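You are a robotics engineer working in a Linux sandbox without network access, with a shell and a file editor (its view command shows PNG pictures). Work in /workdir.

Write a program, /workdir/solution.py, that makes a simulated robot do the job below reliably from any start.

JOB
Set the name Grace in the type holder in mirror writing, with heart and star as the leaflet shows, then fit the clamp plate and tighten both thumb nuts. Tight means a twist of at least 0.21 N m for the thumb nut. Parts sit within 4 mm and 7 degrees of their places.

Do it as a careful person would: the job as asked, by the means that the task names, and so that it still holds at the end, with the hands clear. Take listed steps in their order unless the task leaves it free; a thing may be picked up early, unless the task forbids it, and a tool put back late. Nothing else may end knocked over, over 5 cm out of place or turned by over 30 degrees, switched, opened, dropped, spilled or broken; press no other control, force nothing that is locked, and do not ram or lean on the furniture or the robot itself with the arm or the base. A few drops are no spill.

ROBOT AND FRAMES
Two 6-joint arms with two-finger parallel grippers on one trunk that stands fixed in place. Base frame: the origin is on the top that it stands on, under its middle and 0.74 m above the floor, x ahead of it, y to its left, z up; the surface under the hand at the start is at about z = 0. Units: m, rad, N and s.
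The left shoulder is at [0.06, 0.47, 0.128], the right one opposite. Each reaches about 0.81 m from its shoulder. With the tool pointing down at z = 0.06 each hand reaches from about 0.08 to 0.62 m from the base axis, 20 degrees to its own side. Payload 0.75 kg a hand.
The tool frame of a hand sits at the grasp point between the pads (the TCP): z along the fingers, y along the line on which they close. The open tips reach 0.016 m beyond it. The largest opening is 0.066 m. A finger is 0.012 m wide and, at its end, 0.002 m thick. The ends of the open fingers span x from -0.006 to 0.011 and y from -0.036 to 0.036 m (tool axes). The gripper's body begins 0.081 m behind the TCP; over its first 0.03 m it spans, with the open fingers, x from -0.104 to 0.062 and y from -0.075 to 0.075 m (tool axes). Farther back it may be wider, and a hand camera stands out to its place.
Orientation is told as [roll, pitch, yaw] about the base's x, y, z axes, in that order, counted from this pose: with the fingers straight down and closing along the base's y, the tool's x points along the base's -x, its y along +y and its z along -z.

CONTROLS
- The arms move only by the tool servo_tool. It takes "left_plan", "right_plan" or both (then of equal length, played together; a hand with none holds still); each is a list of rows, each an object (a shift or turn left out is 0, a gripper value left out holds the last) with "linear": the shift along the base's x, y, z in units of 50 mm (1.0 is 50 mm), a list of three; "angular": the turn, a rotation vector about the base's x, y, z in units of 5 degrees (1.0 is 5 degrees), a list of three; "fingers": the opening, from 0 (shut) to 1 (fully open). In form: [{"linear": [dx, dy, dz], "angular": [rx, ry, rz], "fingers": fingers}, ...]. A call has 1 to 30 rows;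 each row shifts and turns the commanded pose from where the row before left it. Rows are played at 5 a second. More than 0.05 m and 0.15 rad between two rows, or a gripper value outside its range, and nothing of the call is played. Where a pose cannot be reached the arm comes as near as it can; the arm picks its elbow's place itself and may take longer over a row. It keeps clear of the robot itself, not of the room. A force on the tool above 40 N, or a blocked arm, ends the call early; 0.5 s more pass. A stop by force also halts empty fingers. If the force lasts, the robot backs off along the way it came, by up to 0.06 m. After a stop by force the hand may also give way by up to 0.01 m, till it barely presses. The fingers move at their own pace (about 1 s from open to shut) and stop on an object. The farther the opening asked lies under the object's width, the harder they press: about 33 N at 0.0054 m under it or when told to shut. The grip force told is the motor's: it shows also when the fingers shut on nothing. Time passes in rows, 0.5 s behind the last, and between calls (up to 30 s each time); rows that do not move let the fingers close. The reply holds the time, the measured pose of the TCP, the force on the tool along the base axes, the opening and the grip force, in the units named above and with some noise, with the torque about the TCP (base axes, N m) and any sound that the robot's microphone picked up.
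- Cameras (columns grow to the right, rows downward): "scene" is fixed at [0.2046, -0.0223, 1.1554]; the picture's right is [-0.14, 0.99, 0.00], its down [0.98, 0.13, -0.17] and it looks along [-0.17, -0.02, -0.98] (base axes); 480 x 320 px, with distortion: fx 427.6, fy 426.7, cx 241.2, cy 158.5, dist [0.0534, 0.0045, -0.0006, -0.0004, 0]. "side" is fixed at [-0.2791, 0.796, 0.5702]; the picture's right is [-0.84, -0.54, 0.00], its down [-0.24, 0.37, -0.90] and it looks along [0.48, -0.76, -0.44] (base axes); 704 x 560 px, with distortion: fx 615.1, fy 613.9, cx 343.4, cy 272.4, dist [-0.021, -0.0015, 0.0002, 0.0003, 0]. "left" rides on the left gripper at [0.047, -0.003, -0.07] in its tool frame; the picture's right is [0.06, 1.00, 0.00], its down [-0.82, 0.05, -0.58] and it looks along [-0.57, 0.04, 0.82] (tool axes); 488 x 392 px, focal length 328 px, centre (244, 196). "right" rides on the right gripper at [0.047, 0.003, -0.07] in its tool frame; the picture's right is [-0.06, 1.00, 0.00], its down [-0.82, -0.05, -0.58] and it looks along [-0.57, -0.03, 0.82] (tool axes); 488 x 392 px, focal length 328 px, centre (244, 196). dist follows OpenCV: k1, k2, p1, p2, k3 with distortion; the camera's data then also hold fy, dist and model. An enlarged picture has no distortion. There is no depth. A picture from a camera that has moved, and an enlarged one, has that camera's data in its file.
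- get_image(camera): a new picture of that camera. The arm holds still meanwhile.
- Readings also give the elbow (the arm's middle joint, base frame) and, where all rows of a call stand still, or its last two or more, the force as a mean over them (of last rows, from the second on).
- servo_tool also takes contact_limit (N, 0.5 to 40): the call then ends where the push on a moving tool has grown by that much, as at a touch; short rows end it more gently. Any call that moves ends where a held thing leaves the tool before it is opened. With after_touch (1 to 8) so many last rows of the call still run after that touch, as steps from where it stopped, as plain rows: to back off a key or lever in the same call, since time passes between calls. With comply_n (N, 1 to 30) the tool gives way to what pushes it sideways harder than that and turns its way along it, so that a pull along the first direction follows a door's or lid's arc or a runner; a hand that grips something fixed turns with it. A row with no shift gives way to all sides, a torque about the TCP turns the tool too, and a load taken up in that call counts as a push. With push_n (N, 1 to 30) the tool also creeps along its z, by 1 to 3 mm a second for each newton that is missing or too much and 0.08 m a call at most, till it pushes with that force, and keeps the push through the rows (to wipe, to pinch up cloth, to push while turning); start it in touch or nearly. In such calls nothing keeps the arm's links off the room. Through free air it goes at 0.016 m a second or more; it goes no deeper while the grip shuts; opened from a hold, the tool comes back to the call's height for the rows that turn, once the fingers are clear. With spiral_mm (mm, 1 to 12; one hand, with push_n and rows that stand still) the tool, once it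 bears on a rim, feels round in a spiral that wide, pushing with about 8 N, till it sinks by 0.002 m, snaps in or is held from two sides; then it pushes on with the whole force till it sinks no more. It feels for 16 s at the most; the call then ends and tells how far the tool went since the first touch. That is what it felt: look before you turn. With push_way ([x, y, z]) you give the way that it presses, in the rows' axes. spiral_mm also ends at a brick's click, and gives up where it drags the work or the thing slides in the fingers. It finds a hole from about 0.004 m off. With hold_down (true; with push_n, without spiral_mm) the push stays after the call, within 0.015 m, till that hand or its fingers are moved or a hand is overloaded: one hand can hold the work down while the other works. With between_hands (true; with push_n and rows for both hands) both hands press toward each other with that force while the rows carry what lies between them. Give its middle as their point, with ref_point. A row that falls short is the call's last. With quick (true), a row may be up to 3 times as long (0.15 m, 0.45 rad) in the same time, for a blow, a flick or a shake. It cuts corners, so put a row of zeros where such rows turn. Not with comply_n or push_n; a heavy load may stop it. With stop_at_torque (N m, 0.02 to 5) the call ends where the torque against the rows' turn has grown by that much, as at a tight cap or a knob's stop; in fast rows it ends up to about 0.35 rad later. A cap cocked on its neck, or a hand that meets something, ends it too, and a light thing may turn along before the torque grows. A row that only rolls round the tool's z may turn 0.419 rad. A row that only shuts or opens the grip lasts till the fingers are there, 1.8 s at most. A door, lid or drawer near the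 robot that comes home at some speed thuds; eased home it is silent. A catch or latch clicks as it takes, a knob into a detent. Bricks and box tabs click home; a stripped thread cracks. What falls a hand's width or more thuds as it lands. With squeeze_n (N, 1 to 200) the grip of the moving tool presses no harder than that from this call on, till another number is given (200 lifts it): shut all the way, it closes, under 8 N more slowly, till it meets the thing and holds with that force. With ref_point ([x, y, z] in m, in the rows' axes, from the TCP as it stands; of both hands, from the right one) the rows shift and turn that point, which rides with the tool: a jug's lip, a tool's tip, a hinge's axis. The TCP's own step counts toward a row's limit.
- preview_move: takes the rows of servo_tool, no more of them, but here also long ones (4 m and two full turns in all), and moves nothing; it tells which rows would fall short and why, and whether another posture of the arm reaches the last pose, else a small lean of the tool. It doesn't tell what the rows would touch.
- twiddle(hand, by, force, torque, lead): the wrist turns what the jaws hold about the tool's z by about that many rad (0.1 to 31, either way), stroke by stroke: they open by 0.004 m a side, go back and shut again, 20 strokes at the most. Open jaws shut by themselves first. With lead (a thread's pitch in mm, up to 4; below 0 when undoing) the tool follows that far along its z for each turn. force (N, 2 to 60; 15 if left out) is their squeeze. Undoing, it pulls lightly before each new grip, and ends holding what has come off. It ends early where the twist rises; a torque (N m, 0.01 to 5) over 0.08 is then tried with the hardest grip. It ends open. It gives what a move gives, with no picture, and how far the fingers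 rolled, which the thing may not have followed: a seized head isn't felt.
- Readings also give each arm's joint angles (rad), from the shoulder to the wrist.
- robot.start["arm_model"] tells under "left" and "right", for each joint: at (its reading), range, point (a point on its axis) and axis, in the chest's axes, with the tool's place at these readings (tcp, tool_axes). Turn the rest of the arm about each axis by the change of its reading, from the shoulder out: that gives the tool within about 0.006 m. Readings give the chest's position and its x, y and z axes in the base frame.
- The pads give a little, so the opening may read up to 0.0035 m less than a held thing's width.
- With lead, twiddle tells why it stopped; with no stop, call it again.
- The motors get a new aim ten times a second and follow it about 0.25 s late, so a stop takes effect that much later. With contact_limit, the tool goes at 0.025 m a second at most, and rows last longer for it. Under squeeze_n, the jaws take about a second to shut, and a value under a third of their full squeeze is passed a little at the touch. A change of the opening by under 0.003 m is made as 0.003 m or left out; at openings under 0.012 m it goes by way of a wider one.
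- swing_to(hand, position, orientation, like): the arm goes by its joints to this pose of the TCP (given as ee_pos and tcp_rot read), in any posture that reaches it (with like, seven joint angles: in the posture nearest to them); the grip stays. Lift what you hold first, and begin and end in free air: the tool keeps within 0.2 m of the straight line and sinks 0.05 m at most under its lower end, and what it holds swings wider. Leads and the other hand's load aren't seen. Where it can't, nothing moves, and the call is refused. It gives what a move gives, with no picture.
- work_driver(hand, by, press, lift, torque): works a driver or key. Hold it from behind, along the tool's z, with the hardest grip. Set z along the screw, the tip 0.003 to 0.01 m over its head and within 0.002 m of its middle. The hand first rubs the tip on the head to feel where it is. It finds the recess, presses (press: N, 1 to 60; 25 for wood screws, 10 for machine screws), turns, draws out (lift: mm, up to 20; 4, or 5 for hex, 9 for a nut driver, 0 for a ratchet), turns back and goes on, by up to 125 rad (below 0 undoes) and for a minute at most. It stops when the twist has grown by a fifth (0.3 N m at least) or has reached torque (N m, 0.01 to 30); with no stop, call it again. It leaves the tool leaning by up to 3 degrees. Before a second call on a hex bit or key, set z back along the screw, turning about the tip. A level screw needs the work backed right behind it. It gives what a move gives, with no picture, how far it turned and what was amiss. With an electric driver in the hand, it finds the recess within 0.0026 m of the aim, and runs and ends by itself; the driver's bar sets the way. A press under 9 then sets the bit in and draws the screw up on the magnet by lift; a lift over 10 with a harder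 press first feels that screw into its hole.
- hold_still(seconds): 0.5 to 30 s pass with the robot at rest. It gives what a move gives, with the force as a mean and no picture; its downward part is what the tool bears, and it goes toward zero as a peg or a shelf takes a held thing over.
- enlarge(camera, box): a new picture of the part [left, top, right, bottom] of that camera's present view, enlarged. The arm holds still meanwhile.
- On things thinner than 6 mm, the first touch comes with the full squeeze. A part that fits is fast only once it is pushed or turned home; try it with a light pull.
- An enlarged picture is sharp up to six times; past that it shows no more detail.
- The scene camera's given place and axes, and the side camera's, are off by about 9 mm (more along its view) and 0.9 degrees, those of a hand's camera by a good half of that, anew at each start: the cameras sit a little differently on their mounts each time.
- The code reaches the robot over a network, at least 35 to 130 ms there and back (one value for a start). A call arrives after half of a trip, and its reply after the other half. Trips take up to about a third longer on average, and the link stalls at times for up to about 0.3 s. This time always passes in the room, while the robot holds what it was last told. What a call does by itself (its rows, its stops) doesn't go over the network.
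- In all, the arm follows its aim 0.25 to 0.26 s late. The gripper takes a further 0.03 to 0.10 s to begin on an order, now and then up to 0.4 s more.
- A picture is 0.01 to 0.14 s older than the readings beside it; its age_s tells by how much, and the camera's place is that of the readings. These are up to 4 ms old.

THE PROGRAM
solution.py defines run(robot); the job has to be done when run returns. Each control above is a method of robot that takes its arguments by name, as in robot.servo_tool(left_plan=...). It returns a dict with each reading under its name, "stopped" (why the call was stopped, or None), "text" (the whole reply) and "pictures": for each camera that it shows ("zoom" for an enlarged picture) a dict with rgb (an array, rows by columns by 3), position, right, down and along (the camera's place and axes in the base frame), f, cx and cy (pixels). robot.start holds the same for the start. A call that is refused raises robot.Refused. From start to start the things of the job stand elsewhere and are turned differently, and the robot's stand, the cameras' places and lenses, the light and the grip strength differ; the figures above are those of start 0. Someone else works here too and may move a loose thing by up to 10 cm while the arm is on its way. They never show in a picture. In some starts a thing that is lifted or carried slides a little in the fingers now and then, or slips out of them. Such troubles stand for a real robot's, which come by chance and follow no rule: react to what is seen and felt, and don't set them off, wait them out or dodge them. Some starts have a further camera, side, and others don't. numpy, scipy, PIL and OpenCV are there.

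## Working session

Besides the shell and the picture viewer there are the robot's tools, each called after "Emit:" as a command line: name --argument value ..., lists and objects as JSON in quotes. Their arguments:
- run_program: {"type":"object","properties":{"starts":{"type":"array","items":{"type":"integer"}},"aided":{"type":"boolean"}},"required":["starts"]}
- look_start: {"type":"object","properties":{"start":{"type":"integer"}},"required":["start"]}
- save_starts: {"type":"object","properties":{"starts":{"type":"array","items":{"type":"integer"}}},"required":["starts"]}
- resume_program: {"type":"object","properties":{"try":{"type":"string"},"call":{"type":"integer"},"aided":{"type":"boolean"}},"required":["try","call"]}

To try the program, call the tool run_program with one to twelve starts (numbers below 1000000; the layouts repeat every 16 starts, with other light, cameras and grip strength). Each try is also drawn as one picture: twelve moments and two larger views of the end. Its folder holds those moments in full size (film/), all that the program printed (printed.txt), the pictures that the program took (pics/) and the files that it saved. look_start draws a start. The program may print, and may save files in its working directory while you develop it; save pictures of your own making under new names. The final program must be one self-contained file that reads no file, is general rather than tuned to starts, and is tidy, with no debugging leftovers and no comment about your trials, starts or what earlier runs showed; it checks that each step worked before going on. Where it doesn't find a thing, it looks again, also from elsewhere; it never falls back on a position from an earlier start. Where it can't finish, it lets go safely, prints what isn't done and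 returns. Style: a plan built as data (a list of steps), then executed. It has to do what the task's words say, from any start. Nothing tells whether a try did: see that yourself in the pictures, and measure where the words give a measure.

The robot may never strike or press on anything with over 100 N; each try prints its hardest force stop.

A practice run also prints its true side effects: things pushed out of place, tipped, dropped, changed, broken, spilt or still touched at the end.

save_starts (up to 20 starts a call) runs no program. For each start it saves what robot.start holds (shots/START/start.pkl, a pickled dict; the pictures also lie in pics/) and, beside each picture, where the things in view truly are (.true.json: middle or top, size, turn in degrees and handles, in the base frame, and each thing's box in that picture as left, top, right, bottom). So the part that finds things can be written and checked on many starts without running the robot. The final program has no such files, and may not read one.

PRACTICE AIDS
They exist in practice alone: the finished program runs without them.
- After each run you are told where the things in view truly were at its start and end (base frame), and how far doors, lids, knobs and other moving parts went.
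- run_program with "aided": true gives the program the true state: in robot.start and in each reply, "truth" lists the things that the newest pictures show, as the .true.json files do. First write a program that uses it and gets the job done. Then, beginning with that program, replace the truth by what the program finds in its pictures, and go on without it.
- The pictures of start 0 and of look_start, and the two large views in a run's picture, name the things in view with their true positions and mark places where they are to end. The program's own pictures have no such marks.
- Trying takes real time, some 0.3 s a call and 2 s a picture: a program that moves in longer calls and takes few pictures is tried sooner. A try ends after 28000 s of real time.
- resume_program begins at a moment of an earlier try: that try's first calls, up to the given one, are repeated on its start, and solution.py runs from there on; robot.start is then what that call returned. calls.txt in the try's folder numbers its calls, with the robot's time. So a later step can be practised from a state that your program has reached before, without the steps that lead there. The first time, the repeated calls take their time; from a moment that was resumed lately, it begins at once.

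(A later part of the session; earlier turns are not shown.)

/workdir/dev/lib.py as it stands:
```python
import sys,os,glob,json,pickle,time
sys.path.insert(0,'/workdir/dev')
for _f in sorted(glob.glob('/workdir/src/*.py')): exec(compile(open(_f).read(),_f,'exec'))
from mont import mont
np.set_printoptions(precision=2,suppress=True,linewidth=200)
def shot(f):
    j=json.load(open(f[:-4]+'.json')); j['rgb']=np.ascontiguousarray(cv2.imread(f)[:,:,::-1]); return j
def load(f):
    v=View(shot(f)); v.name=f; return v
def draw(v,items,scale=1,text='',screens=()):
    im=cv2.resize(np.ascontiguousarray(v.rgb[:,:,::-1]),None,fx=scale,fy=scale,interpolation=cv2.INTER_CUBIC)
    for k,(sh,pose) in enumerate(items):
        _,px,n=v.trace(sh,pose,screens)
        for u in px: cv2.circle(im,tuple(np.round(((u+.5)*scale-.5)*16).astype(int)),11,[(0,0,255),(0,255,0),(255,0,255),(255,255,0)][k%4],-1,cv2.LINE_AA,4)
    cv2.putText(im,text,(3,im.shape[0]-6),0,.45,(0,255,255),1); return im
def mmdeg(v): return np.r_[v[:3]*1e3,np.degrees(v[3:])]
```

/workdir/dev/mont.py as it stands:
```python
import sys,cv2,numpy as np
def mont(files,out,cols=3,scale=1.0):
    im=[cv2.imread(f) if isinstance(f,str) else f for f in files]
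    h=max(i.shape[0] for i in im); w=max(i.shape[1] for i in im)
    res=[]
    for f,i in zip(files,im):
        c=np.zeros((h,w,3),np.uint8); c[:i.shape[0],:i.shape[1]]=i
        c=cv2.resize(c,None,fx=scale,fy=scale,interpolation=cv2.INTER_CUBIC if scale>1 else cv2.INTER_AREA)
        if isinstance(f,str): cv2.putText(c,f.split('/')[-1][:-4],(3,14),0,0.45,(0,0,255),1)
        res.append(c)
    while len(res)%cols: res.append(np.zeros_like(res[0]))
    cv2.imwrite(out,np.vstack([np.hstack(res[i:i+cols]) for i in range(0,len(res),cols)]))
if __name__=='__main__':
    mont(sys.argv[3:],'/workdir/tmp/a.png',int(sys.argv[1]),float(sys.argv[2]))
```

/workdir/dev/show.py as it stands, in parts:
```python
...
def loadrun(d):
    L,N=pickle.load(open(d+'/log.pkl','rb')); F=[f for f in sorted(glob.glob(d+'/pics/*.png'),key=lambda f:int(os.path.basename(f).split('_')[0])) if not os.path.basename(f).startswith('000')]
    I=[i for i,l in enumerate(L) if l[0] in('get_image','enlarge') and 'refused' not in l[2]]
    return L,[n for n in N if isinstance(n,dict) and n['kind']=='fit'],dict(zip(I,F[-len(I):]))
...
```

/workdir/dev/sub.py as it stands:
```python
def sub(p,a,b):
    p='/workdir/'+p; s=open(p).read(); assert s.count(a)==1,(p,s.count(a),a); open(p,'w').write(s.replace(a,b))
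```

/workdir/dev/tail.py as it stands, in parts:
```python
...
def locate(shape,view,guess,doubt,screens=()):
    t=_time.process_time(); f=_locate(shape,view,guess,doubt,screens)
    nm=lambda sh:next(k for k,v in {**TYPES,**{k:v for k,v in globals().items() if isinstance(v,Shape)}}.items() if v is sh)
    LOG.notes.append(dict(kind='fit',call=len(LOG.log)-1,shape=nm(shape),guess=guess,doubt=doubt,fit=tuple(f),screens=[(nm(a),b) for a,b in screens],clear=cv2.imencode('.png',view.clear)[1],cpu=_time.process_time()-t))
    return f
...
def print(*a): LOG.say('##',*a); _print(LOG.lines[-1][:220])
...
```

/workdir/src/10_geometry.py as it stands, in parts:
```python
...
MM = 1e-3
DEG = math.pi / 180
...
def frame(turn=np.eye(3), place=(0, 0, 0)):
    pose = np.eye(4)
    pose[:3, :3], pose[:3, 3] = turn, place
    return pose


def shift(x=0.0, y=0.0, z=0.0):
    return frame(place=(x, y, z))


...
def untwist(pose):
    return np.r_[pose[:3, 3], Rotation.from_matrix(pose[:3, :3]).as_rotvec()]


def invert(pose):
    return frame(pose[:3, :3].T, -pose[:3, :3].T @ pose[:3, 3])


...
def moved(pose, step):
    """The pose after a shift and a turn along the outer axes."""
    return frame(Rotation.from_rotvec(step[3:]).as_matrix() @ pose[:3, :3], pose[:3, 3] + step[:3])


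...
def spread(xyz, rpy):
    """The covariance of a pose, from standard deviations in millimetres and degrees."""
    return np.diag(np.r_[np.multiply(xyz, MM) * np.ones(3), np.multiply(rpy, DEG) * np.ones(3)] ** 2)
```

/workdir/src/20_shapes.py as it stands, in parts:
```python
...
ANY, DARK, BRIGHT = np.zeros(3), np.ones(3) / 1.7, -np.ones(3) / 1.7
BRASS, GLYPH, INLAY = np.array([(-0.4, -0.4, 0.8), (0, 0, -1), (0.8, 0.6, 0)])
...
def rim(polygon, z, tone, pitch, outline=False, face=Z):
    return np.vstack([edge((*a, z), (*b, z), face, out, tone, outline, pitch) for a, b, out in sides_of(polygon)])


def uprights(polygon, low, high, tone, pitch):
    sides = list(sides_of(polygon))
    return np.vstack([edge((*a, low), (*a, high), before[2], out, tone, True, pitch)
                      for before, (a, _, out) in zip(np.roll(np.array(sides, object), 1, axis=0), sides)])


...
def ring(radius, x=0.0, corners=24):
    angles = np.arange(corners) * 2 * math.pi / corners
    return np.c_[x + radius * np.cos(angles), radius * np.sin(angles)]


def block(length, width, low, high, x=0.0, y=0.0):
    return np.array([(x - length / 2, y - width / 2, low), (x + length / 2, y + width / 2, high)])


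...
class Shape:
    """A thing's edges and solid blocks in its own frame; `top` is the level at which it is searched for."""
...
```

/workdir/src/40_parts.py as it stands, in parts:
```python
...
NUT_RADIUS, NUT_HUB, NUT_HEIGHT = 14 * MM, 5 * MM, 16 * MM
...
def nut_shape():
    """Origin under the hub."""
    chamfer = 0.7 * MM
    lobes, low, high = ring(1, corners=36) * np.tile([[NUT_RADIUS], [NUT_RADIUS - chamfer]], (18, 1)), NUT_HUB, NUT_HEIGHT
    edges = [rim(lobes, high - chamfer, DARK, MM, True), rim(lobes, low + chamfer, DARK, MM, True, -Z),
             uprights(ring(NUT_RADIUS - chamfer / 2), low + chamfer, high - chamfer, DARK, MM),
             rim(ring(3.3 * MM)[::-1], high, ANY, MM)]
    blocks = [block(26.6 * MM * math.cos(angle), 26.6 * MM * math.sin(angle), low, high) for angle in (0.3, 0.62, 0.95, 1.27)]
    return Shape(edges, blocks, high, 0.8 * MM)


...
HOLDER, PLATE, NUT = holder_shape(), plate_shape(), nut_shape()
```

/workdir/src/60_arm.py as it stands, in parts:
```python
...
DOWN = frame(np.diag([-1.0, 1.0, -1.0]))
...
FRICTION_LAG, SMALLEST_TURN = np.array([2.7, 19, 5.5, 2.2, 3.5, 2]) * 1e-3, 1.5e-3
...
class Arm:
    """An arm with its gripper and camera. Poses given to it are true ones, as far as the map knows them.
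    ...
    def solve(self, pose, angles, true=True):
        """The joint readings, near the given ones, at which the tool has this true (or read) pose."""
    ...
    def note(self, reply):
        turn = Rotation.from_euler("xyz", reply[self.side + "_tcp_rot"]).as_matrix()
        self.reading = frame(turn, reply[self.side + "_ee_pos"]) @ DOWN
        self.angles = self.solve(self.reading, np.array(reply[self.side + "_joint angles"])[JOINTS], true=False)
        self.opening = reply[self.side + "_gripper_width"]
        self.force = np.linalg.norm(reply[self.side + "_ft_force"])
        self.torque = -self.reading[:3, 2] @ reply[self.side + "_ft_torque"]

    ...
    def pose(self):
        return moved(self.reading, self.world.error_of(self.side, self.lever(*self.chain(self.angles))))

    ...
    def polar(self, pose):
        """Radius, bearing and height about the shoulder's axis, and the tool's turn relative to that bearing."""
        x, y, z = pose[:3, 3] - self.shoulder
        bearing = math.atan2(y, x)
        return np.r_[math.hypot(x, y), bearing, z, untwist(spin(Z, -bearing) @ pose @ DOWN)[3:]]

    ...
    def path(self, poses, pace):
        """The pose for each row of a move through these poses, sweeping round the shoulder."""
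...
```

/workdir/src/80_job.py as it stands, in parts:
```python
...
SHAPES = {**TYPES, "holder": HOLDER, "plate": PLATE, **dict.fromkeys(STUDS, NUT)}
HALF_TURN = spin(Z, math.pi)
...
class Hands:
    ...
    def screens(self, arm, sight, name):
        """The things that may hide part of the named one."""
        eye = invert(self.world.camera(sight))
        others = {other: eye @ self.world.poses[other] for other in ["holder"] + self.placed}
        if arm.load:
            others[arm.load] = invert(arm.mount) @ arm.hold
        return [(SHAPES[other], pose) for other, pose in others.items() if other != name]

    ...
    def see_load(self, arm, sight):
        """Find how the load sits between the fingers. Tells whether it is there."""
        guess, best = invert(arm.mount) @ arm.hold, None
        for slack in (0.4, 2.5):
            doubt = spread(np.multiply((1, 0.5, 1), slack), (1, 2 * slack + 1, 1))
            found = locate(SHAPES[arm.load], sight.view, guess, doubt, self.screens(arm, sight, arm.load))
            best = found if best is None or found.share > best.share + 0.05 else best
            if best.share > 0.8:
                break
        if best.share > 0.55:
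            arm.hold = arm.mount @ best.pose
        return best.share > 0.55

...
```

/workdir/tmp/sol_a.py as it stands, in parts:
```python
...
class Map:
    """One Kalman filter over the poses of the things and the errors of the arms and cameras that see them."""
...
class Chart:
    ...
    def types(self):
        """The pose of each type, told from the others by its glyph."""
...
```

View /workdir/tmp/a.png

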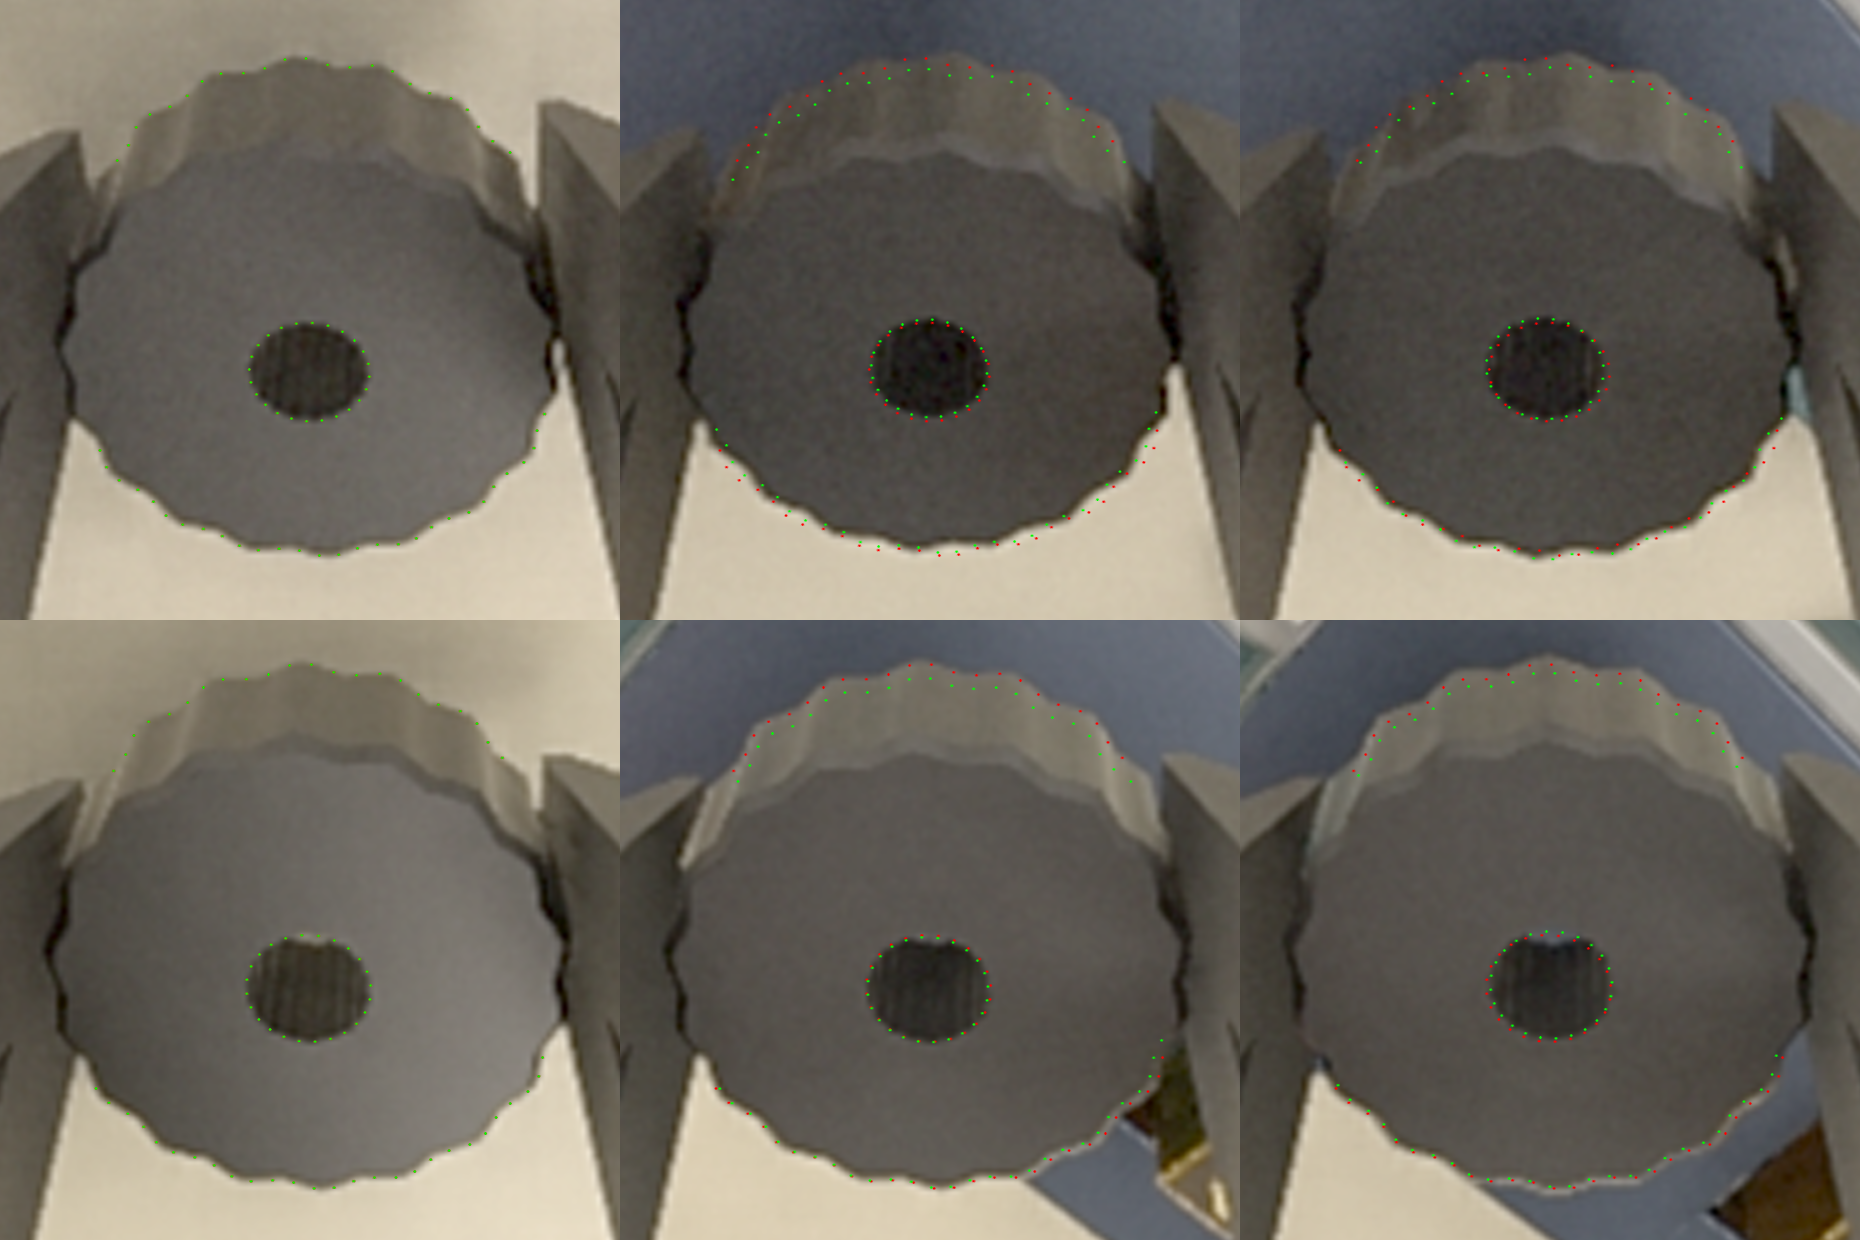

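```bash
cd /workdir && cat > dev/n1.py <<'EOF'
from lib import *
from show import loadrun,getshape
def nut_with(tone,lower,hole=ANY):
    chamfer = 0.7 * MM
    lobes, low, high = ring(1, corners=36) * np.tile([[NUT_RADIUS], [NUT_RADIUS - chamfer]], (18, 1)), NUT_HUB, NUT_HEIGHT
    edges = [rim(lobes, high - chamfer, tone, MM, True), rim(lobes, low + chamfer, lower, MM, True, -Z),
             uprights(ring(NUT_RADIUS - chamfer / 2), low + chamfer, high - chamfer, lower, MM),
             rim(ring(3.3 * MM)[::-1], high, hole, MM)]
    blocks = [block(26.6 * MM * math.cos(angle), 26.6 * MM * math.sin(angle), low, high) for angle in (0.3, 0.62, 0.95, 1.27)]
    return Shape(edges, blocks, high, 0.8 * MM)
S={'blue/any':nut_with(np.array([0,0,1.]),ANY,BRIGHT),'any':nut_with(ANY,ANY,BRIGHT)}
for run,a,b in(('030_start67',444,492),('030_start67',717,733),('030_start64',524,538),('030_start64',666,715)):
    L,N,P=loadrun('runs/'+run); first=None; print(run,a)
    for i in sorted(P):
        ns=[n for n in N if n['call']==i and n['shape']=='NUT']
        if not(a<=i<=b and ns) or (first is not None and i%3==0): continue
        v=load(P[i]); v.clear=cv2.imdecode(ns[0]['clear'],0)
        if first is None: first=ns[0]['fit'][0]
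        out=[]
        for k,sh in S.items():
          for s in(.4,2.5):
            f=locate(sh,v,first,spread(np.multiply((1,.5,1),s),(1,2*s+1,1)))
            out.append('%s %.2f %s'%(k,f.share,(invert(first)@f.pose@shift(z=.0))[:3,3].__mul__(1e3).round(1)))
        print(i,' | '.join(out))
EOF
python3 dev/n1.py
```

```text
030_start67 444
445 blue/any 1.00 [ 0.  0. -0.] | blue/any 1.00 [ 0.1  0.  -0.1] | any 1.00 [ 0.1  0.  -0.1] | any 1.00 [ 0.1  0.  -0.1]
449 blue/any 0.64 [-0.1 -0.  -0. ] | blue/any 0.68 [-1.1  0.2  0.4] | any 0.62 [-0.1 -0.  -0. ] | any 0.68 [-1.1  0.2  0.4]
451 blue/any 0.58 [-0.1 -0.  -0.1] | blue/any 0.68 [ 0.6 -0.2 -1.6] | any 0.58 [-0.1 -0.  -0.1] | any 0.66 [ 0.6 -0.2 -1.6]
455 blue/any 0.62 [-0.1 -0.  -0. ] | blue/any 0.68 [-1.3  0.1  0.6] | any 0.62 [-0.1 -0.  -0. ] | any 0.65 [-1.1  0.   0.3]
457 blue/any 0.61 [-0.1 -0.  -0.1] | blue/any 0.68 [ 0.6 -0.2 -1.6] | any 0.62 [-0.1 -0.  -0.1] | any 0.70 [ 0.5 -0.2 -1.5]
461 blue/any 0.70 [-0.  -0.1 -0.1] | blue/any 0.79 [ 0.5 -0.1 -0.5] | any 0.66 [ 0.  -0.1 -0.1] | any 0.77 [ 0.6 -0.2 -0.6]
463 blue/any 0.61 [-0.  -0.  -0.1] | blue/any 0.72 [ 0.9 -0.2 -1. ] | any 0.62 [-0.1 -0.  -0.1] | any 0.75 [ 0.9 -0.2 -1. ]
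467 blue/any 0.69 [-0.  -0.1 -0.1] | blue/any 0.75 [ 0.8 -0.2 -0.8] | any 0.70 [-0.  -0.1 -0.1] | any 0.78 [ 0.8 -0.2 -0.9]
469 blue/any 0.65 [-0.  -0.1 -0.1] | blue/any 0.79 [ 0.7 -0.1 -0.8] | any 0.66 [-0.  -0.1 -0.1] | any 0.80 [ 0.7 -0.1 -0.8]
473 blue/any 0.65 [-0.  -0.1 -0.1] | blue/any 0.79 [ 0.9 -0.2 -0.9] | any 0.65 [-0.  -0.1 -0.1] | any 0.79 [ 0.9 -0.2 -0.9]
475 blue/any 0.64 [-0.  -0.1 -0.1] | blue/any 0.76 [ 0.7 -0.1 -0.7] | any 0.65 [-0.  -0.1 -0.1] | any 0.77 [ 0.7 -0.1 -0.7]
479 blue/any 0.61 [-0.  -0.1 -0.1] | blue/any 0.72 [ 1.  -0.2 -1. ] | any 0.62 [-0.  -0.1 -0.1] | any 0.76 [ 0.9 -0.2 -0.9]
481 blue/any 0.70 [ 0.1 -0.   0.1] | blue/any 0.76 [ 0.6 -0.1 -0. ] | any 0.68 [ 0.1 -0.   0.1] | any 0.74 [ 0.6 -0.1  0. ]
485 blue/any 0.68 [ 0.  -0.   0.1] | blue/any 0.73 [ 0.7 -0.1 -0.1] | any 0.68 [-0.  -0.   0.1] | any 0.76 [ 0.9 -0.2 -0.4]
487 blue/any 0.68 [ 0.  -0.   0.1] | blue/any 0.72 [ 0.7 -0.1 -0.2] | any 0.67 [ 0.1 -0.   0.1] | any 0.76 [ 0.8 -0.1 -0.3]
491 blue/any 0.59 [ 0.1 -0.1  0. ] | blue/any 0.69 [ 0.7  0.  -0. ] | any 0.61 [ 0.1 -0.1  0. ] | any 0.70 [0.5 0.  0.2]
030_start67 717
718 blue/any 1.00 [-0.  0.  0.] | blue/any 1.00 [-0.   0.1  0. ] | any 1.00 [-0.  0. -0.] | any 1.00 [-0.   0.1  0. ]
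722 blue/any 0.93 [-0.1  0.1  0. ] | blue/any 0.95 [-0.3  0.2  0.2] | any 0.96 [-0.1  0.1  0.1] | any 0.95 [-0.3  0.3  0.3]
724 blue/any 0.99 [-0.2  0.1  0. ] | blue/any 0.99 [-0.3  0.1  0.1] | any 0.97 [-0.2  0.1  0. ] | any 0.97 [-0.3  0.2  0.2]
728 blue/any 0.99 [-0.2  0.1  0. ] | blue/any 0.97 [-0.4  0.2  0.2] | any 0.95 [-0.2  0.1  0.1] | any 0.93 [-0.3  0.3  0.3]
730 blue/any 1.00 [-0.2  0.  -0. ] | blue/any 1.00 [-0.4  0.1  0.1] | any 0.99 [-0.2  0.  -0. ] | any 0.99 [-0.4  0.1  0.1]
030_start64 524
525 blue/any 0.96 [-0.  0. -0.] | blue/any 0.96 [-0.  0. -0.] | any 0.96 [-0.  0. -0.] | any 0.96 [-0.  0. -0.]
527 blue/any 0.84 [-0.  -0.  -0.1] | blue/any 0.86 [ 0.   0.  -0.2] | any 0.84 [-0.  -0.  -0.1] | any 0.84 [ 0.1  0.1 -0.2]
529 blue/any 0.95 [-0.1 -0.  -0. ] | blue/any 0.96 [-0.1 -0.1  0.1] | any 0.95 [-0.1 -0.  -0. ] | any 0.96 [-0.1 -0.1  0.1]
533 blue/any 0.96 [-0.1 -0.1  0. ] | blue/any 0.97 [-0.1 -0.1  0.1] | any 0.95 [-0.1 -0.1  0. ] | any 0.97 [-0.1 -0.1  0.1]
535 blue/any 0.95 [-0.1 -0.   0. ] | blue/any 0.96 [-0.1 -0.1  0.1] | any 0.95 [-0.1 -0.  -0. ] | any 0.96 [-0.1 -0.1  0.1]
030_start64 666
667 blue/any 0.96 [-0.1  0.   0.1] | blue/any 0.95 [-0.2 -0.   0.1] | any 0.96 [-0.1  0.   0. ] | any 0.95 [-0.2 -0.   0.1]
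671 blue/any 0.89 [-0.2 -0.1  0.1] | blue/any 0.90 [-0.4 -0.2  0.2] | any 0.90 [-0.2 -0.   0.1] | any 0.93 [-0.5 -0.1  0.4]
673 blue/any 0.90 [-0.2 -0.1  0. ] | blue/any 0.90 [-0.3 -0.2  0.2] | any 0.88 [-0.2 -0.1  0.1] | any 0.92 [-0.4 -0.1  0.2]
677 blue/any 0.96 [-0.2 -0.1  0. ] | blue/any 0.97 [-0.4 -0.2  0.1] | any 0.92 [-0.2 -0.1  0.1] | any 0.93 [-0.4 -0.2  0.2]
679 blue/any 0.92 [-0.2 -0.1  0.1] | blue/any 0.93 [-0.4 -0.2  0.2] | any 0.90 [-0.2 -0.1  0.1] | any 0.96 [-0.5 -0.1  0.3]
683 blue/any 0.97 [-0.3 -0.1  0. ] | blue/any 0.99 [-0.5 -0.2  0.2] | any 0.96 [-0.3 -0.1 -0. ] | any 0.99 [-0.5 -0.2  0.2]
685 blue/any 0.88 [-0.3 -0.1  0.2] | blue/any 0.89 [-0.5 -0.2  0.6] | any 0.86 [-0.3 -0.1  0.1] | any 0.89 [-0.5 -0.2  0.5]
689 blue/any 0.90 [-0.3 -0.1  0.2] | blue/any 0.93 [-0.5 -0.2  0.6] | any 0.90 [-0.3 -0.1  0.1] | any 0.93 [-0.5 -0.2  0.5]
691 blue/any 0.86 [-0.2 -0.1  0.2] | blue/any 0.88 [-0.5 -0.2  0.7] | any 0.88 [-0.2 -0.1  0.2] | any 0.86 [-0.6 -0.1  0.9]
695 blue/any 0.82 [-0.2 -0.1  0.2] | blue/any 0.86 [-0.5 -0.2  0.7] | any 0.85 [-0.2 -0.1  0.3] | any 0.90 [-0.6 -0.1  1. ]
700 blue/any 0.85 [-0.1 -0.1  0.2] | blue/any 0.84 [-0.2 -0.2  0.5] | any 0.82 [-0.1 -0.1  0.2] | any 0.82 [-0.2 -0.2  0.5]
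704 blue/any 0.88 [-0.2 -0.1  0.3] | blue/any 0.88 [-0.5 -0.2  0.8] | any 0.88 [-0.2 -0.1  0.3] | any 0.86 [-0.5 -0.2  0.8]
706 blue/any 0.93 [-0.2 -0.1  0.2] | blue/any 0.93 [-0.4 -0.2  0.6] | any 0.90 [-0.2 -0.1  0.2] | any 0.89 [-0.4 -0.2  0.6]
710 blue/any 0.93 [-0.1 -0.1  0.2] | blue/any 0.93 [-0.5 -0.3  0.7] | any 0.89 [-0.2 -0.   0.2] | any 0.90 [-0.4 -0.2  0.6]
712 blue/any 0.95 [-0.2 -0.1  0.2] | blue/any 0.95 [-0.5 -0.2  0.6] | any 0.90 [-0.2 -0.1  0.2] | any 0.92 [-0.5 -0.2  0.6]
```

```bash
cd /workdir && python3 - <<'EOF'
import sys; sys.path.insert(0,'dev')
from sub import sub
sub('src/40_parts.py','''rim(lobes, low + chamfer, DARK, MM, True, -Z),
             uprights(ring(NUT_RADIUS - chamfer / 2), low + chamfer, high - chamfer, DARK, MM),
             rim(ring(3.3 * MM)[::-1], high, ANY, MM)]''','''rim(lobes, low + chamfer, ANY, MM, True, -Z),
             uprights(ring(NUT_RADIUS - chamfer / 2), low + chamfer, high - chamfer, ANY, MM),
             rim(ring(3.3 * MM)[::-1], high, BRIGHT, MM)]''')
sub('src/40_parts.py','edges = [rim(lobes, high - chamfer, DARK, MM, True)','edges = [rim(lobes, high - chamfer, -GLYPH, MM, True)')
sub('src/80_job.py','''        guess, best = invert(arm.mount) @ arm.hold, None
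        for slack in (0.4, 2.5):
            doubt = spread(np.multiply((1, 0.5, 1), slack), (1, 2 * slack + 1, 1))
            found = locate(SHAPES[arm.load], sight.view, guess, doubt, self.screens(arm, sight, arm.load))
            best = found if best is None or found.share > best.share + 0.05 else best
''','''        guess, axes, best = invert(arm.mount) @ arm.hold, np.kron(np.eye(2), arm.hold[:3, :3]), None
        for slack in (0.4, 2.5):
            doubt = axes.T @ spread(np.multiply((1, 0.5, 1), slack), (1, 2 * slack + 1, slack + 1)) @ axes
            found = locate(SHAPES[arm.load], sight.view, guess, doubt, self.screens(arm, sight, arm.load))
            best = found if best is None or found.share > best.share + 0.1 else best
''')
EOF
cat > dev/n3.py <<'EOF'
from lib import *
from show import loadrun,getshape
for run,a,b in(('030_start67',444,492),):
    L,N,P=loadrun('runs/'+run); first=None; print(run,a)
    for i in sorted(P):
        ns=[n for n in N if n['call']==i and n['shape']=='NUT']
        if not(a<=i<=b and ns): continue
        v=load(P[i]); v.clear=cv2.imdecode(ns[0]['clear'],0)
        if first is None: first=cur=ns[0]['fit'][0]
        best=None; sh=[]
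        for s in(.4,2.5):
            f=locate(NUT,v,cur,spread(np.multiply((1,.5,1),s),(1,2*s+1,s+1))); sh.append(round(f.share,2))
            best=f if best is None or f.share>best.share+.1 else best
            if best.share>.8: break
        cur=best.pose; print(i,sh,mmdeg(untwist(invert(first)@cur)).round(1))
for run,a,b in(('030_start67',497,682),('030_start64',543,647)):
    L,N,P=loadrun('runs/'+run); print(run)
    for i in sorted(P):
        ns={n['shape']:n for n in N if n['call']==i}
        if not(a<=i<=b and 'star' in ns): continue
        v=load(P[i]); v.clear=cv2.imdecode(ns['star']['clear'],0); st=ns['star']['fit'][0]; pl=ns['PLATE']['fit'][0]
        pl=pl if (invert(st)@pl)[0,0]>0 else pl@HALF_TURN
        f=locate(NUT,v,pl@shift(-.0975,-.0005,.008),spread((1.5,1.5,2),(.5,.5,6)))
        print(i,round(f.share,2),'in plate',(invert(pl)@f.pose)[:3,3]*1e3,'star in plate',(invert(pl)@st)[:3,3]*1e3)
EOF
python3 dev/n3.py
```

```text
030_start67 444
445 [1.0] [ 0.1  0.  -0.   0.1 -0.1 -0. ]
447 [0.64, 0.95] [ 0.  -0.  -0.5  0.3  0.2 -7.8]
449 [1.0] [-0.1 -0.  -0.4  0.1  0.2 -8.3]
451 [1.0] [-0.1 -0.  -0.4  0.2  0.2 -8.5]
453 [1.0] [-0.1 -0.  -0.4  0.1  0.3 -8.6]
455 [0.99] [-0.2 -0.  -0.3  0.1  0.4 -8.6]
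457 [1.0] [-0.2 -0.  -0.3  0.   0.4 -8.7]
459 [1.0] [-0.2 -0.  -0.3 -0.   0.4 -8.6]
461 [1.0] [-0.1 -0.   0.2  0.3 -1.1 -8.1]
463 [1.0] [-0.1 -0.   0.3  0.4 -1.3 -7.9]
465 [1.0] [-0.1  0.   0.3  0.6 -1.3 -7.9]
467 [1.0] [-0.1  0.   0.3  0.7 -1.4 -7.7]
469 [1.0] [-0.1  0.1  0.3  0.8 -1.4 -7.6]
471 [1.0] [-0.1  0.1  0.3  0.9 -1.5 -7.5]
473 [1.0] [-0.1  0.1  0.3  0.9 -1.4 -7.5]
475 [1.0] [-0.1  0.1  0.3  1.  -1.4 -7.5]
477 [1.0] [-0.1  0.1  0.3  1.  -1.4 -7.5]
479 [1.0] [-0.1  0.1  0.4  1.  -1.5 -7.4]
481 [1.0] [-0.   0.1  0.6  1.1 -2.3 -7.1]
483 [0.99] [-0.   0.1  0.6  1.2 -2.4 -7.1]
485 [0.99] [-0.   0.1  0.6  1.2 -2.5 -7. ]
487 [0.99] [-0.1  0.1  0.7  1.3 -2.5 -7. ]
489 [0.97] [-0.   0.2  0.6  1.4 -2.5 -6.9]
491 [0.96] [ 0.1  0.1  0.7  1.3 -3.  -6.8]
030_start67
498 0.97 in plate [-97.58  -0.67  11.44] star in plate [-54.21  -0.13  -8.17]
500 0.98 in plate [-98.1   -0.63  11.37] star in plate [-54.66  -0.14  -8.13]
508 0.93 in plate [-98.11  -0.46  10.99] star in plate [-54.54  -0.1   -8.19]
510 0.97 in plate [-98.09  -0.46  10.9 ] star in plate [-54.46  -0.1   -8.21]
518 0.95 in plate [-98.12  -0.36  10.45] star in plate [-54.62  -0.19  -8.15]
526 0.94 in plate [-98.14  -0.12   9.96] star in plate [-54.4   -0.28  -8.15]
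528 0.97 in plate [-98.58  -0.09  10.19] star in plate [-54.75  -0.27  -8.14]
536 0.91 in plate [-98.52   0.05   9.58] star in plate [-54.92  -0.28  -8.1 ]
538 0.97 in plate [-98.23   0.09   9.58] star in plate [-54.66  -0.29  -8.14]
540 0.92 in plate [-98.45   0.04   9.75] star in plate [-54.82  -0.26  -8.14]
548 0.94 in plate [-97.98   0.1    9.2 ] star in plate [-54.42  -0.28  -8.11]
616 0.94 in plate [-97.79   0.12   8.74] star in plate [-54.26  -0.26  -8.11]
624 0.96 in plate [-98.26   0.34   8.28] star in plate [-54.65  -0.14  -8.11]
626 0.92 in plate [-98.25   0.3    8.32] star in plate [-54.64  -0.14  -8.12]
634 0.89 in plate [-97.34   0.54   8.1 ] star in plate [-54.56  -0.08  -8.11]
642 0.89 in plate [-98.53   0.53   7.44] star in plate [-54.73  -0.1   -8.13]
644 0.96 in plate [-97.67   0.51   7.56] star in plate [-54.04  -0.12  -8.21]
652 0.91 in plate [-98.32   0.62   6.97] star in plate [-54.2    0.01  -8.19]
654 0.92 in plate [-98.43   0.65   7.02] star in plate [-54.33   0.02  -8.15]
662 0.91 in plate [-98.33   0.66   6.65] star in plate [-54.1    0.14  -8.24]
670 0.87 in plate [-98.67   0.61   6.  ] star in plate [-54.25   0.12  -8.23]
678 0.86 in plate [-98.79   0.59   5.74] star in plate [-54.34   0.12  -8.21]
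680 0.89 in plate [-98.74   0.59   5.78] star in plate [-54.33   0.12  -8.19]
030_start64
544 0.97 in plate [-97.92  -0.71  11.32] star in plate [-54.32  -0.05  -8.52]
546 0.96 in plate [-97.59  -0.8   11.09] star in plate [-54.02  -0.06  -8.59]
554 0.96 in plate [-96.97  -0.79  10.76] star in plate [-54.4    0.04  -8.51]
562 0.97 in plate [-96.83  -0.83  10.31] star in plate [-54.37   0.01  -8.49]
564 0.94 in plate [-96.8   -0.79  10.35] star in plate [-54.38   0.01  -8.47]
572 0.94 in plate [-96.6   -0.83  10.06] star in plate [-54.25   0.01  -8.51]
580 0.91 in plate [-96.67  -0.84   9.53] star in plate [-54.28  -0.02  -8.5 ]
588 0.91 in plate [-96.71  -0.83   9.12] star in plate [-54.32   0.03  -8.56]
596 0.88 in plate [-96.79  -0.79   8.59] star in plate [-54.33   0.05  -8.49]
604 0.9 in plate [-96.79  -0.8    8.14] star in plate [-54.37   0.05  -8.51]
606 0.89 in plate [-96.63  -0.81   8.29] star in plate [-54.27   0.03  -8.52]
614 0.91 in plate [-96.76  -0.81   7.64] star in plate [-54.32   0.04  -8.41]
622 0.91 in plate [-96.79  -0.83   7.32] star in plate [-54.36   0.02  -8.55]
630 0.89 in plate [-96.68  -0.81   6.87] star in plate [-54.25   0.06  -8.47]
638 0.95 in plate [-96.69  -0.83   6.44] star in plate [-54.29   0.03  -8.47]
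646 0.93 in plate [-96.74  -0.82   6.1 ] star in plate [-54.35   0.03  -8.55]
```

```bash
cd /workdir && grep -n "hover\|STEP\|check" runs/030_start67/trace.txt | head -42 | cut -c1-190; grep -n "hover\|STEP meas" runs/030_start64/trace.txt | head -16 | cut -c1-190
```

```text
1:0 t0 STEP find the hand cameras' places
2:4 t12 STEP set the type star
13:61 t70   hover st0.83 HO0.80 rowX []
21:79 t84   check star [-1.1  0.7 -0.6 -0.1 -0.1  0.1] st0.86
22:79 t84 STEP set the type E
32:113 t129   hover E0.88 HO0.78 st0.96 rowX [-54.4]
42:135 t145   check E [ 0.5  0.8 -0.9  0.  -0.1  0.2] E0.81
43:135 t145 STEP set the type C
53:169 t189   hover C0.86 HO0.84 st0.97 E0.00 rowX [-54.2 -36.2]
60:185 t202   check C [ 0.3  0.5 -0.8  0.1 -0.1  0.1] C0.81
61:185 t202 STEP set the type A
70:217 t247   hover A0.84 HO0.82 E0.91 C0.00 rowX [-54.1 -36.3 -20.2]
80:239 t263   check A [ 0.3  0.9 -0.6  0.1  0.1  0.1] A0.81
81:239 t263 STEP set the type R
90:271 t308   hover R0.90 HO0.84 C0.94 A0.00 rowX [-54.1 -36.3 -20.3  -2.5]
98:289 t322   check R [ 0.4  0.8 -0.9 -0.1 -0.   0.1] R0.80
99:289 t322 STEP set the type G
111:327 t369   hover G0.90 HO0.85 A0.94 R0.00 rowX [-54.2 -36.4 -20.5  -2.7  15.7]
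119:345 t383   check G [ 0.1  0.6 -0.8 -0.2 -0.1  0.1] G0.80
120:345 t383 STEP measure the gap that is left
121:347 t388   hover st0.78 E0.73 C0.75 A0.75 R0.80 G0.83 HO0.94 rowX [-55.  -37.2 -21.4  -3.7  14.5  32.7]
122:349 t390   hover st0.98 E0.71 C0.71 A0.57 R0.70 G0.80 HO0.94 rowX [-55.  -37.2 -21.4  -3.6  14.5  32.7]
123:349 t390 STEP set the type heart
133:383 t435   hover he0.83 HO0.86 R0.94 G0.00 rowX [-55.3 -37.6 -21.7  -4.   14.1  32.3]
141:401 t450   check heart [-0.3  0.9 -1.3 -0.2  2.9 -0.1] he0.68
142:401 t450 STEP measure the row
143:403 t454   hover st0.88 E0.69 C0.75 A0.74 R0.77 G0.80 he0.74 HO0.95 rowX [-55.  -37.2 -21.4  -3.7  14.5  32.5  52.2]
144:405 t456   hover st0.88 E0.75 C0.76 A0.55 R0.65 G0.76 he0.71 HO0.95 rowX [-54.9 -37.1 -21.2  -3.6  14.6  32.6  52.3]
145:405 t456 STEP fit the clamp plate
150:419 t473   hover PL0.93 st0.90 E0.89 C0.81 A0.91 R0.87 rowX [-54.8 -37.1 -21.2  -3.6  14.6  32.6  52.3]
157:435 t485   check plate [ 0.1  0.9  0.6 -0.2 -0.2  0. ] PL0.94
158:435 t485 STEP screw on the far nut
162:447 t498   hover NU0.57 NU0.64 PL0.85 st0.86 E0.93 rowX [-54.9 -37.1 -21.2  -3.6  14.6  32.6  52.3]
332:690 t761 STEP screw on the near nut
344:720 t808   hover NU0.89 PL0.92 G0.00 he0.00 rowX [-54.8 -36.8 -21.   -3.4  14.8  32.7  52.4]
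396:1194 t1209 STEP clear the hands
17:102 t109   hover st0.84 HO0.85 rowX []
37:156 t169   hover E0.89 HO0.77 st0.96 rowX [-54.4]
58:212 t230   hover C0.88 HO0.86 st0.99 E0.00 rowX [-54.1 -36.1]
80:270 t292   hover A0.83 HO0.85 E0.88 C0.67 rowX [-53.9 -36.  -19.8]
102:328 t357   hover R0.88 HO0.89 C0.88 A0.89 rowX [-53.9 -36.1 -19.9  -2. ]
126:390 t422   hover G0.85 HO0.89 A0.46 R0.00 rowX [-53.9 -36.1 -20.   -2.3  16.3]
134:406 t435 STEP measure the gap that is left
135:408 t440   hover st0.91 E0.67 C0.65 A0.76 R0.76 G0.76 HO0.93 rowX [-54.8 -36.9 -20.9  -3.4  15.2  32. ]
136:410 t442   hover st0.87 E0.72 C0.69 A0.71 R0.63 G0.76 HO0.91 rowX [-54.8 -37.  -20.9  -3.5  15.1  32.1]
151:452 t494   hover he0.77 he0.77 HO0.88 R0.94 G0.87 rowX [-55.  -37.2 -21.1  -3.7  14.9  31.9]
161:472 t509 STEP measure the row
162:474 t514   hover st0.94 E0.67 C0.64 A0.74 R0.81 G0.75 he0.79 HO0.91 rowX [-54.8 -37.  -20.9  -3.5  14.9  32.1  50.6]
163:476 t516   hover st0.88 E0.78 C0.71 A0.66 R0.70 G0.73 he0.76 HO0.95 rowX [-54.8 -36.9 -20.9  -3.5  14.9  32.2  50.8]
168:489 t542   hover PL0.84 st0.85 E0.84 C0.84 A0.89 R0.79 rowX [-54.8 -36.9 -20.9  -3.5  15.   32.2  50.8]
185:527 t579   hover NU0.74 NU0.74 PL0.86 st0.75 E0.86 rowX [-54.8 -36.9 -20.9  -3.6  15.1  32.3  50.9]
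271:669 t758   hover NU0.90 PL0.91 G0.00 he0.00 rowX [-54.6 -36.7 -20.7  -3.4  15.2  32.4  51. ]
```

```bash
cd /workdir && cat dev/j1.py; python3 dev/j1.py 030_start64 686 696 | cut -c1-220 | head -60;  python3 dev/j1.py 030_start64 720 726 | cut -c1-220 | head -30
```

```text
import sys,glob,pickle,numpy as np
np.set_printoptions(precision=1,suppress=True,linewidth=200)
d=glob.glob('/workdir/runs/'+sys.argv[1]+'*')[0]; L,N=pickle.load(open(d+'/log.pkl','rb'))
for i in range(int(sys.argv[2]),int(sys.argv[3])+1):
    n,k,r=L[i]
    if n!='servo_tool': continue
    side='right' if 'right_plan' in k else 'left'; rows=k[side+'_plan']
    print(i,len(rows),'sum',np.sum([x['linear'] for x in rows],0)*50,np.sum([x['angular'] for x in rows],0)*5,'last',np.array(rows[-1]['linear'])*50,[o for o in k if 'plan' not in o],'pos',np.array(r[side+'_ee_pos'])*1e3,'q',np.array(r[side+'_joint angles'])*1e3,'F',r[side+'_ft_force'],r['stopped'] or '','OOR' if 'out of reach' in r['text'] else '')
686 3 sum [ 0.6 -0.1  8.5] [-0.5  1.2  0.3] last [-0.8 -2.3 -6.6] [] pos [ 107.6 -204.4   62.6] q [1388.  -82.    0. 2255.   10. 1031.  469.] F [-1.5, -1.6, -1.0]  
688 3 sum [ 0.3 -0.2 -0.7] [-0.2  0.4  0.2] last [-0.4 -0.1  3.8] [] pos [ 107.5 -205.2   59.1] q [1384.  -66.    0. 2253.   14. 1033.  463.] F [0.6, 0.7, -1.7]  
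690 3 sum [0.2 0.3 1.1] [ 0.3 -0.   0.3] last [ 0.7  0.3 -3.8] [] pos [ 107.4 -204.1   63.4] q [1382.  -84.    0. 2255.   19. 1031.  456.] F [-0.8, -0.9, 0.5]  
692 3 sum [ 0.3 -0.2 -1.1] [-0.2  0.2  0.3] last [0.3 1.9 5.3] [] pos [ 108.  -205.7   58.7] q [1377.  -66.    0. 2253.   21. 1035.  447.] F [0.1, 1.6, -0.7]  
694 3 sum [-0.1  1.1  2.6] [ 0.8 -0.3  0.4] last [ 0.4  0.1 -3.8] [] pos [ 108.  -203.8   64.4] q [1384.  -87.    0. 2253.   14. 1031.  447.] F [-0.3, 0.5, 0.3]  
696 1 sum [0. 0. 0.] [0. 0. 0.] last [0. 0. 0.] [] pos [188.7 311.9 126. ] q [ 890. -457.    0. 2360.   -3. 1243.   -5.] F [-0.2, 2.1, -0.2]  
720 3 sum [-1.5  0.9 -1.5] [ 0.2 -4.3 -3.7] last [ 0.4 -0.  -3.6] [] pos [ 111.4 -217.7   55.7] q [1403. -120.    0. 2325.  -49.  976. -227.] F [-1.7, -0.8, 0.7]  
722 3 sum [-0.4 -1.3 -3.3] [-1.2 -0.1 -0.3] last [0.7 2.5 5.1] [] pos [ 110.6 -221.9   48.7] q [1405.  -91.    0. 2325.  -54.  986. -216.] F [0.4, 0.6, -1.1]  
724 3 sum [0.5 3.3 3.2] [ 1.1 -0.1  0. ] last [ 0.6 -2.7 -5.3] [] pos [ 110.7 -218.1   53.8] q [1405. -110.    0. 2323.  -51.  979. -222.] F [-0.4, -0.2, -0.9]  
726 1 sum [0. 0. 0.] [0. 0. 0.] last [0. 0. 0.] [] pos [ 110.9 -217.9   53.9] q [1403. -110.    0. 2323.  -49.  979. -223.] F [0.2, -0.6, -0.9]  
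```

```bash
cd /workdir && cat > dev/j2.py <<'EOF'
from lib import *
import types
def series(run):
    L,N=pickle.load(open('runs/'+run+'/log.pkl','rb'))
    st=dict(L[0][2]); st['pictures']={c:{**p,'rgb':np.zeros((9,9,3),np.uint8)} for c,p in st['pictures'].items()}
    rb=types.SimpleNamespace(start=st); w=Map(); arms={s:Arm(rb,w,s) for s in('left','right')}; ok={s:True for s in arms}; out=[]
    for i,(n,k,r) in enumerate(L[1:],1):
        if 'refused' in r: continue
        if n=='swing_to':
            a=arms[k['hand']]; a.command=frame(Rotation.from_euler('xyz',k['orientation']).as_matrix(),k['position'])@DOWN; a.note(r); ok[k['hand']]=True
        if n!='servo_tool': continue
        s='right' if 'right_plan' in k else 'left'; a=arms[s]; q0=a.angles; cs=[]
        for row in k[s+'_plan']:
            a.command=moved(a.command,np.r_[np.array(row['linear'])*.05,np.array(row['angular'])*5*DEG]); cs.append(a.command)
        a.note(r)
        if r['stopped'] or 'out of reach' in r['text']: ok[s]=False
        if ok[s] and len(cs)>=3 and 'quick' not in k and 'stop_at_torque' not in k and np.linalg.norm(k[s+'_plan'][-1]['linear'])>1e-3:
            lead,end=(a.solve(c,a.angles,true=False) for c in cs[-2:])
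            out.append(dict(call=i,side=s,q0=q0,q=a.angles,lead=lead,aim=end,F=a.force,r=a.polar(a.reading)[0],rows=len(cs),pos=a.reading[:3,3]))
    return out
if __name__=='__main__':
  for run in('024_start2','026_start48','027_start57','030_start67','030_start64'):
    D=[d for d in series(run) if d['side']=='right' and d['F']<5]; print(run,len(D))
    for j in range(6):
        s=''
        for lo,hi in((0,.26),(.26,.33),(.33,.42),(.42,.7)):
            E=[d for d in D if lo<d['r']<hi and abs(d['q'][j]-d['q0'][j])>1e-3]
            h=np.array([(d['lead'][j]-d['aim'][j])/FRICTION_LAG[j] for d in E]); e=np.array([d['lead'][j]-d['q'][j] for d in E])*1e3; m=abs(h)>.9
            if (h[m]>0).sum()<3 or (h[m]<0).sum()<3: s+=' |%28s'%''; continue
            up,dn=np.median(e[m&(h>0)]),np.median(e[m&(h<0)]); res=e[m]-np.where(h[m]>0,up,dn)
            s+=' | n%3d sag%6.1f lag%5.1f sd%4.1f'%(m.sum(),(up+dn)/2,(up-dn)/2,1.48*np.median(abs(res)))
        print('  j',j,s)
EOF
python3 dev/j2.py
```

```text
024_start2 143
  j 0  |                             |                             |                             | n 41 sag   4.1 lag  3.7 sd 1.9
  j 1  |                             |                             | n 16 sag  -1.4 lag 18.5 sd 3.5 | n 87 sag  -7.3 lag 21.9 sd 3.9
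  j 2  |                             |                             | n 19 sag   5.9 lag  8.3 sd 3.2 | n 96 sag   3.3 lag  7.3 sd 4.0
  j 3  |                             |                             | n 12 sag  -7.7 lag  1.9 sd 1.1 | n 64 sag  -8.7 lag  2.5 sd 2.3
  j 4  |                             |                             | n 17 sag -33.9 lag  3.8 sd 1.8 | n100 sag -28.3 lag  4.1 sd 4.8
  j 5  |                             |                             |                             | n 73 sag   9.0 lag  1.8 sd 2.6
026_start48 143
  j 0  |                             |                             | n 21 sag   1.6 lag  1.6 sd 1.2 | n 24 sag   0.5 lag  2.7 sd 1.2
  j 1  |                             | n 10 sag  -5.5 lag 15.5 sd 5.7 | n 59 sag -10.1 lag 16.7 sd 3.2 | n 51 sag -13.7 lag 19.9 sd 3.5
  j 2  |                             | n  9 sag  -1.0 lag  5.8 sd 2.2 | n 59 sag  -0.4 lag  7.0 sd 1.9 | n 56 sag  -2.3 lag  5.2 sd 4.0
  j 3  |                             |                             | n 34 sag  -0.6 lag  1.3 sd 2.8 | n 22 sag  -1.6 lag  2.6 sd 2.2
  j 4  |                             |                             | n 64 sag  -9.9 lag  4.3 sd 3.3 | n 49 sag  -6.2 lag  4.1 sd 3.6
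  j 5  |                             |                             | n 44 sag  -0.7 lag  2.2 sd 2.7 | n 42 sag  -1.1 lag  2.1 sd 3.8
027_start57 114
  j 0  |                             | n 11 sag   7.7 lag  3.3 sd 1.4 | n 40 sag   3.4 lag  2.7 sd 2.3 |                            
  j 1  |                             | n 15 sag  -3.8 lag 18.7 sd 1.8 | n 80 sag  -6.0 lag 19.3 sd 3.4 |                            
  j 2  |                             | n 14 sag  -3.7 lag  6.8 sd 3.5 | n 74 sag  -4.2 lag  6.8 sd 3.5 | n  8 sag   5.2 lag  3.7 sd 7.0
  j 3  |                             | n 11 sag  -7.8 lag  4.8 sd 1.0 | n 31 sag  -7.2 lag  2.2 sd 1.7 |                            
  j 4  |                             | n 15 sag -18.7 lag  2.8 sd 2.6 | n 78 sag -14.0 lag  4.7 sd 3.8 | n  8 sag -17.6 lag  0.7 sd 4.1
  j 5  |                             | n 11 sag  12.9 lag  1.9 sd 3.7 | n 41 sag   5.9 lag  1.8 sd 3.5 |                            
030_start67 216
  j 0  | n 32 sag   1.0 lag  1.2 sd 5.5 | n  8 sag   0.1 lag  3.1 sd 3.0 | n 39 sag   6.2 lag  2.9 sd 2.3 | n 35 sag   3.5 lag  2.1 sd 3.1
  j 1  | n 34 sag  -7.1 lag  8.9 sd 6.0 |                             | n 62 sag  -0.3 lag 17.3 sd 3.2 | n 65 sag  -7.1 lag 21.8 sd 4.2
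  j 2  |                             | n 12 sag  -3.6 lag  8.3 sd 1.9 | n 63 sag  -4.1 lag  5.5 sd 3.1 | n 72 sag  -9.6 lag  6.7 sd 4.2
  j 3  |                             | n 10 sag   1.0 lag  1.3 sd 2.0 | n 42 sag -12.2 lag  1.9 sd 2.0 | n 36 sag  -9.2 lag  0.9 sd 4.1
  j 4  |                             | n 11 sag  -4.7 lag  4.6 sd 3.6 | n 67 sag -16.2 lag  4.0 sd 3.5 | n 72 sag  -6.5 lag  4.0 sd 4.4
  j 5  | n 14 sag   3.0 lag -0.5 sd 8.3 | n 11 sag  -1.1 lag  1.6 sd 4.1 | n 46 sag  11.4 lag  1.6 sd 2.7 | n 54 sag   3.9 lag  1.5 sd 4.2
030_start64 234
  j 0  | n 38 sag  -0.8 lag  2.6 sd 1.9 | n 25 sag  -0.8 lag  3.5 sd 3.0 | n 13 sag   1.0 lag  2.3 sd 2.2 | n 13 sag  -0.0 lag  1.5 sd 1.4
  j 1  | n 37 sag -12.8 lag 14.8 sd 2.8 | n 44 sag -11.4 lag 15.1 sd 4.2 | n 56 sag -11.9 lag 17.2 sd 3.8 | n 47 sag -22.1 lag 19.6 sd 3.3
  j 2  | n 26 sag  -5.3 lag  6.9 sd 1.1 | n 36 sag  -3.7 lag  7.1 sd 4.1 | n 54 sag  -1.0 lag  5.4 sd 2.5 | n 53 sag  -1.0 lag  5.5 sd 3.9
  j 3  | n 28 sag   1.2 lag  1.1 sd 1.5 | n 26 sag   0.1 lag  1.1 sd 2.5 | n 23 sag  -1.2 lag  3.1 sd 1.3 | n 26 sag   0.4 lag  2.6 sd 1.0
  j 4  | n 38 sag  -0.3 lag  2.9 sd 2.5 | n 35 sag  -1.7 lag  5.2 sd 4.4 | n 56 sag  -7.1 lag  3.3 sd 3.3 | n 50 sag  -2.9 lag  2.7 sd 4.1
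  j 5  | n 35 sag  -0.8 lag  2.8 sd 1.7 | n 36 sag   3.0 lag  2.3 sd 5.2 | n 33 sag   2.4 lag  0.4 sd 3.4 | n 39 sag   2.5 lag  0.5 sd 3.1
```

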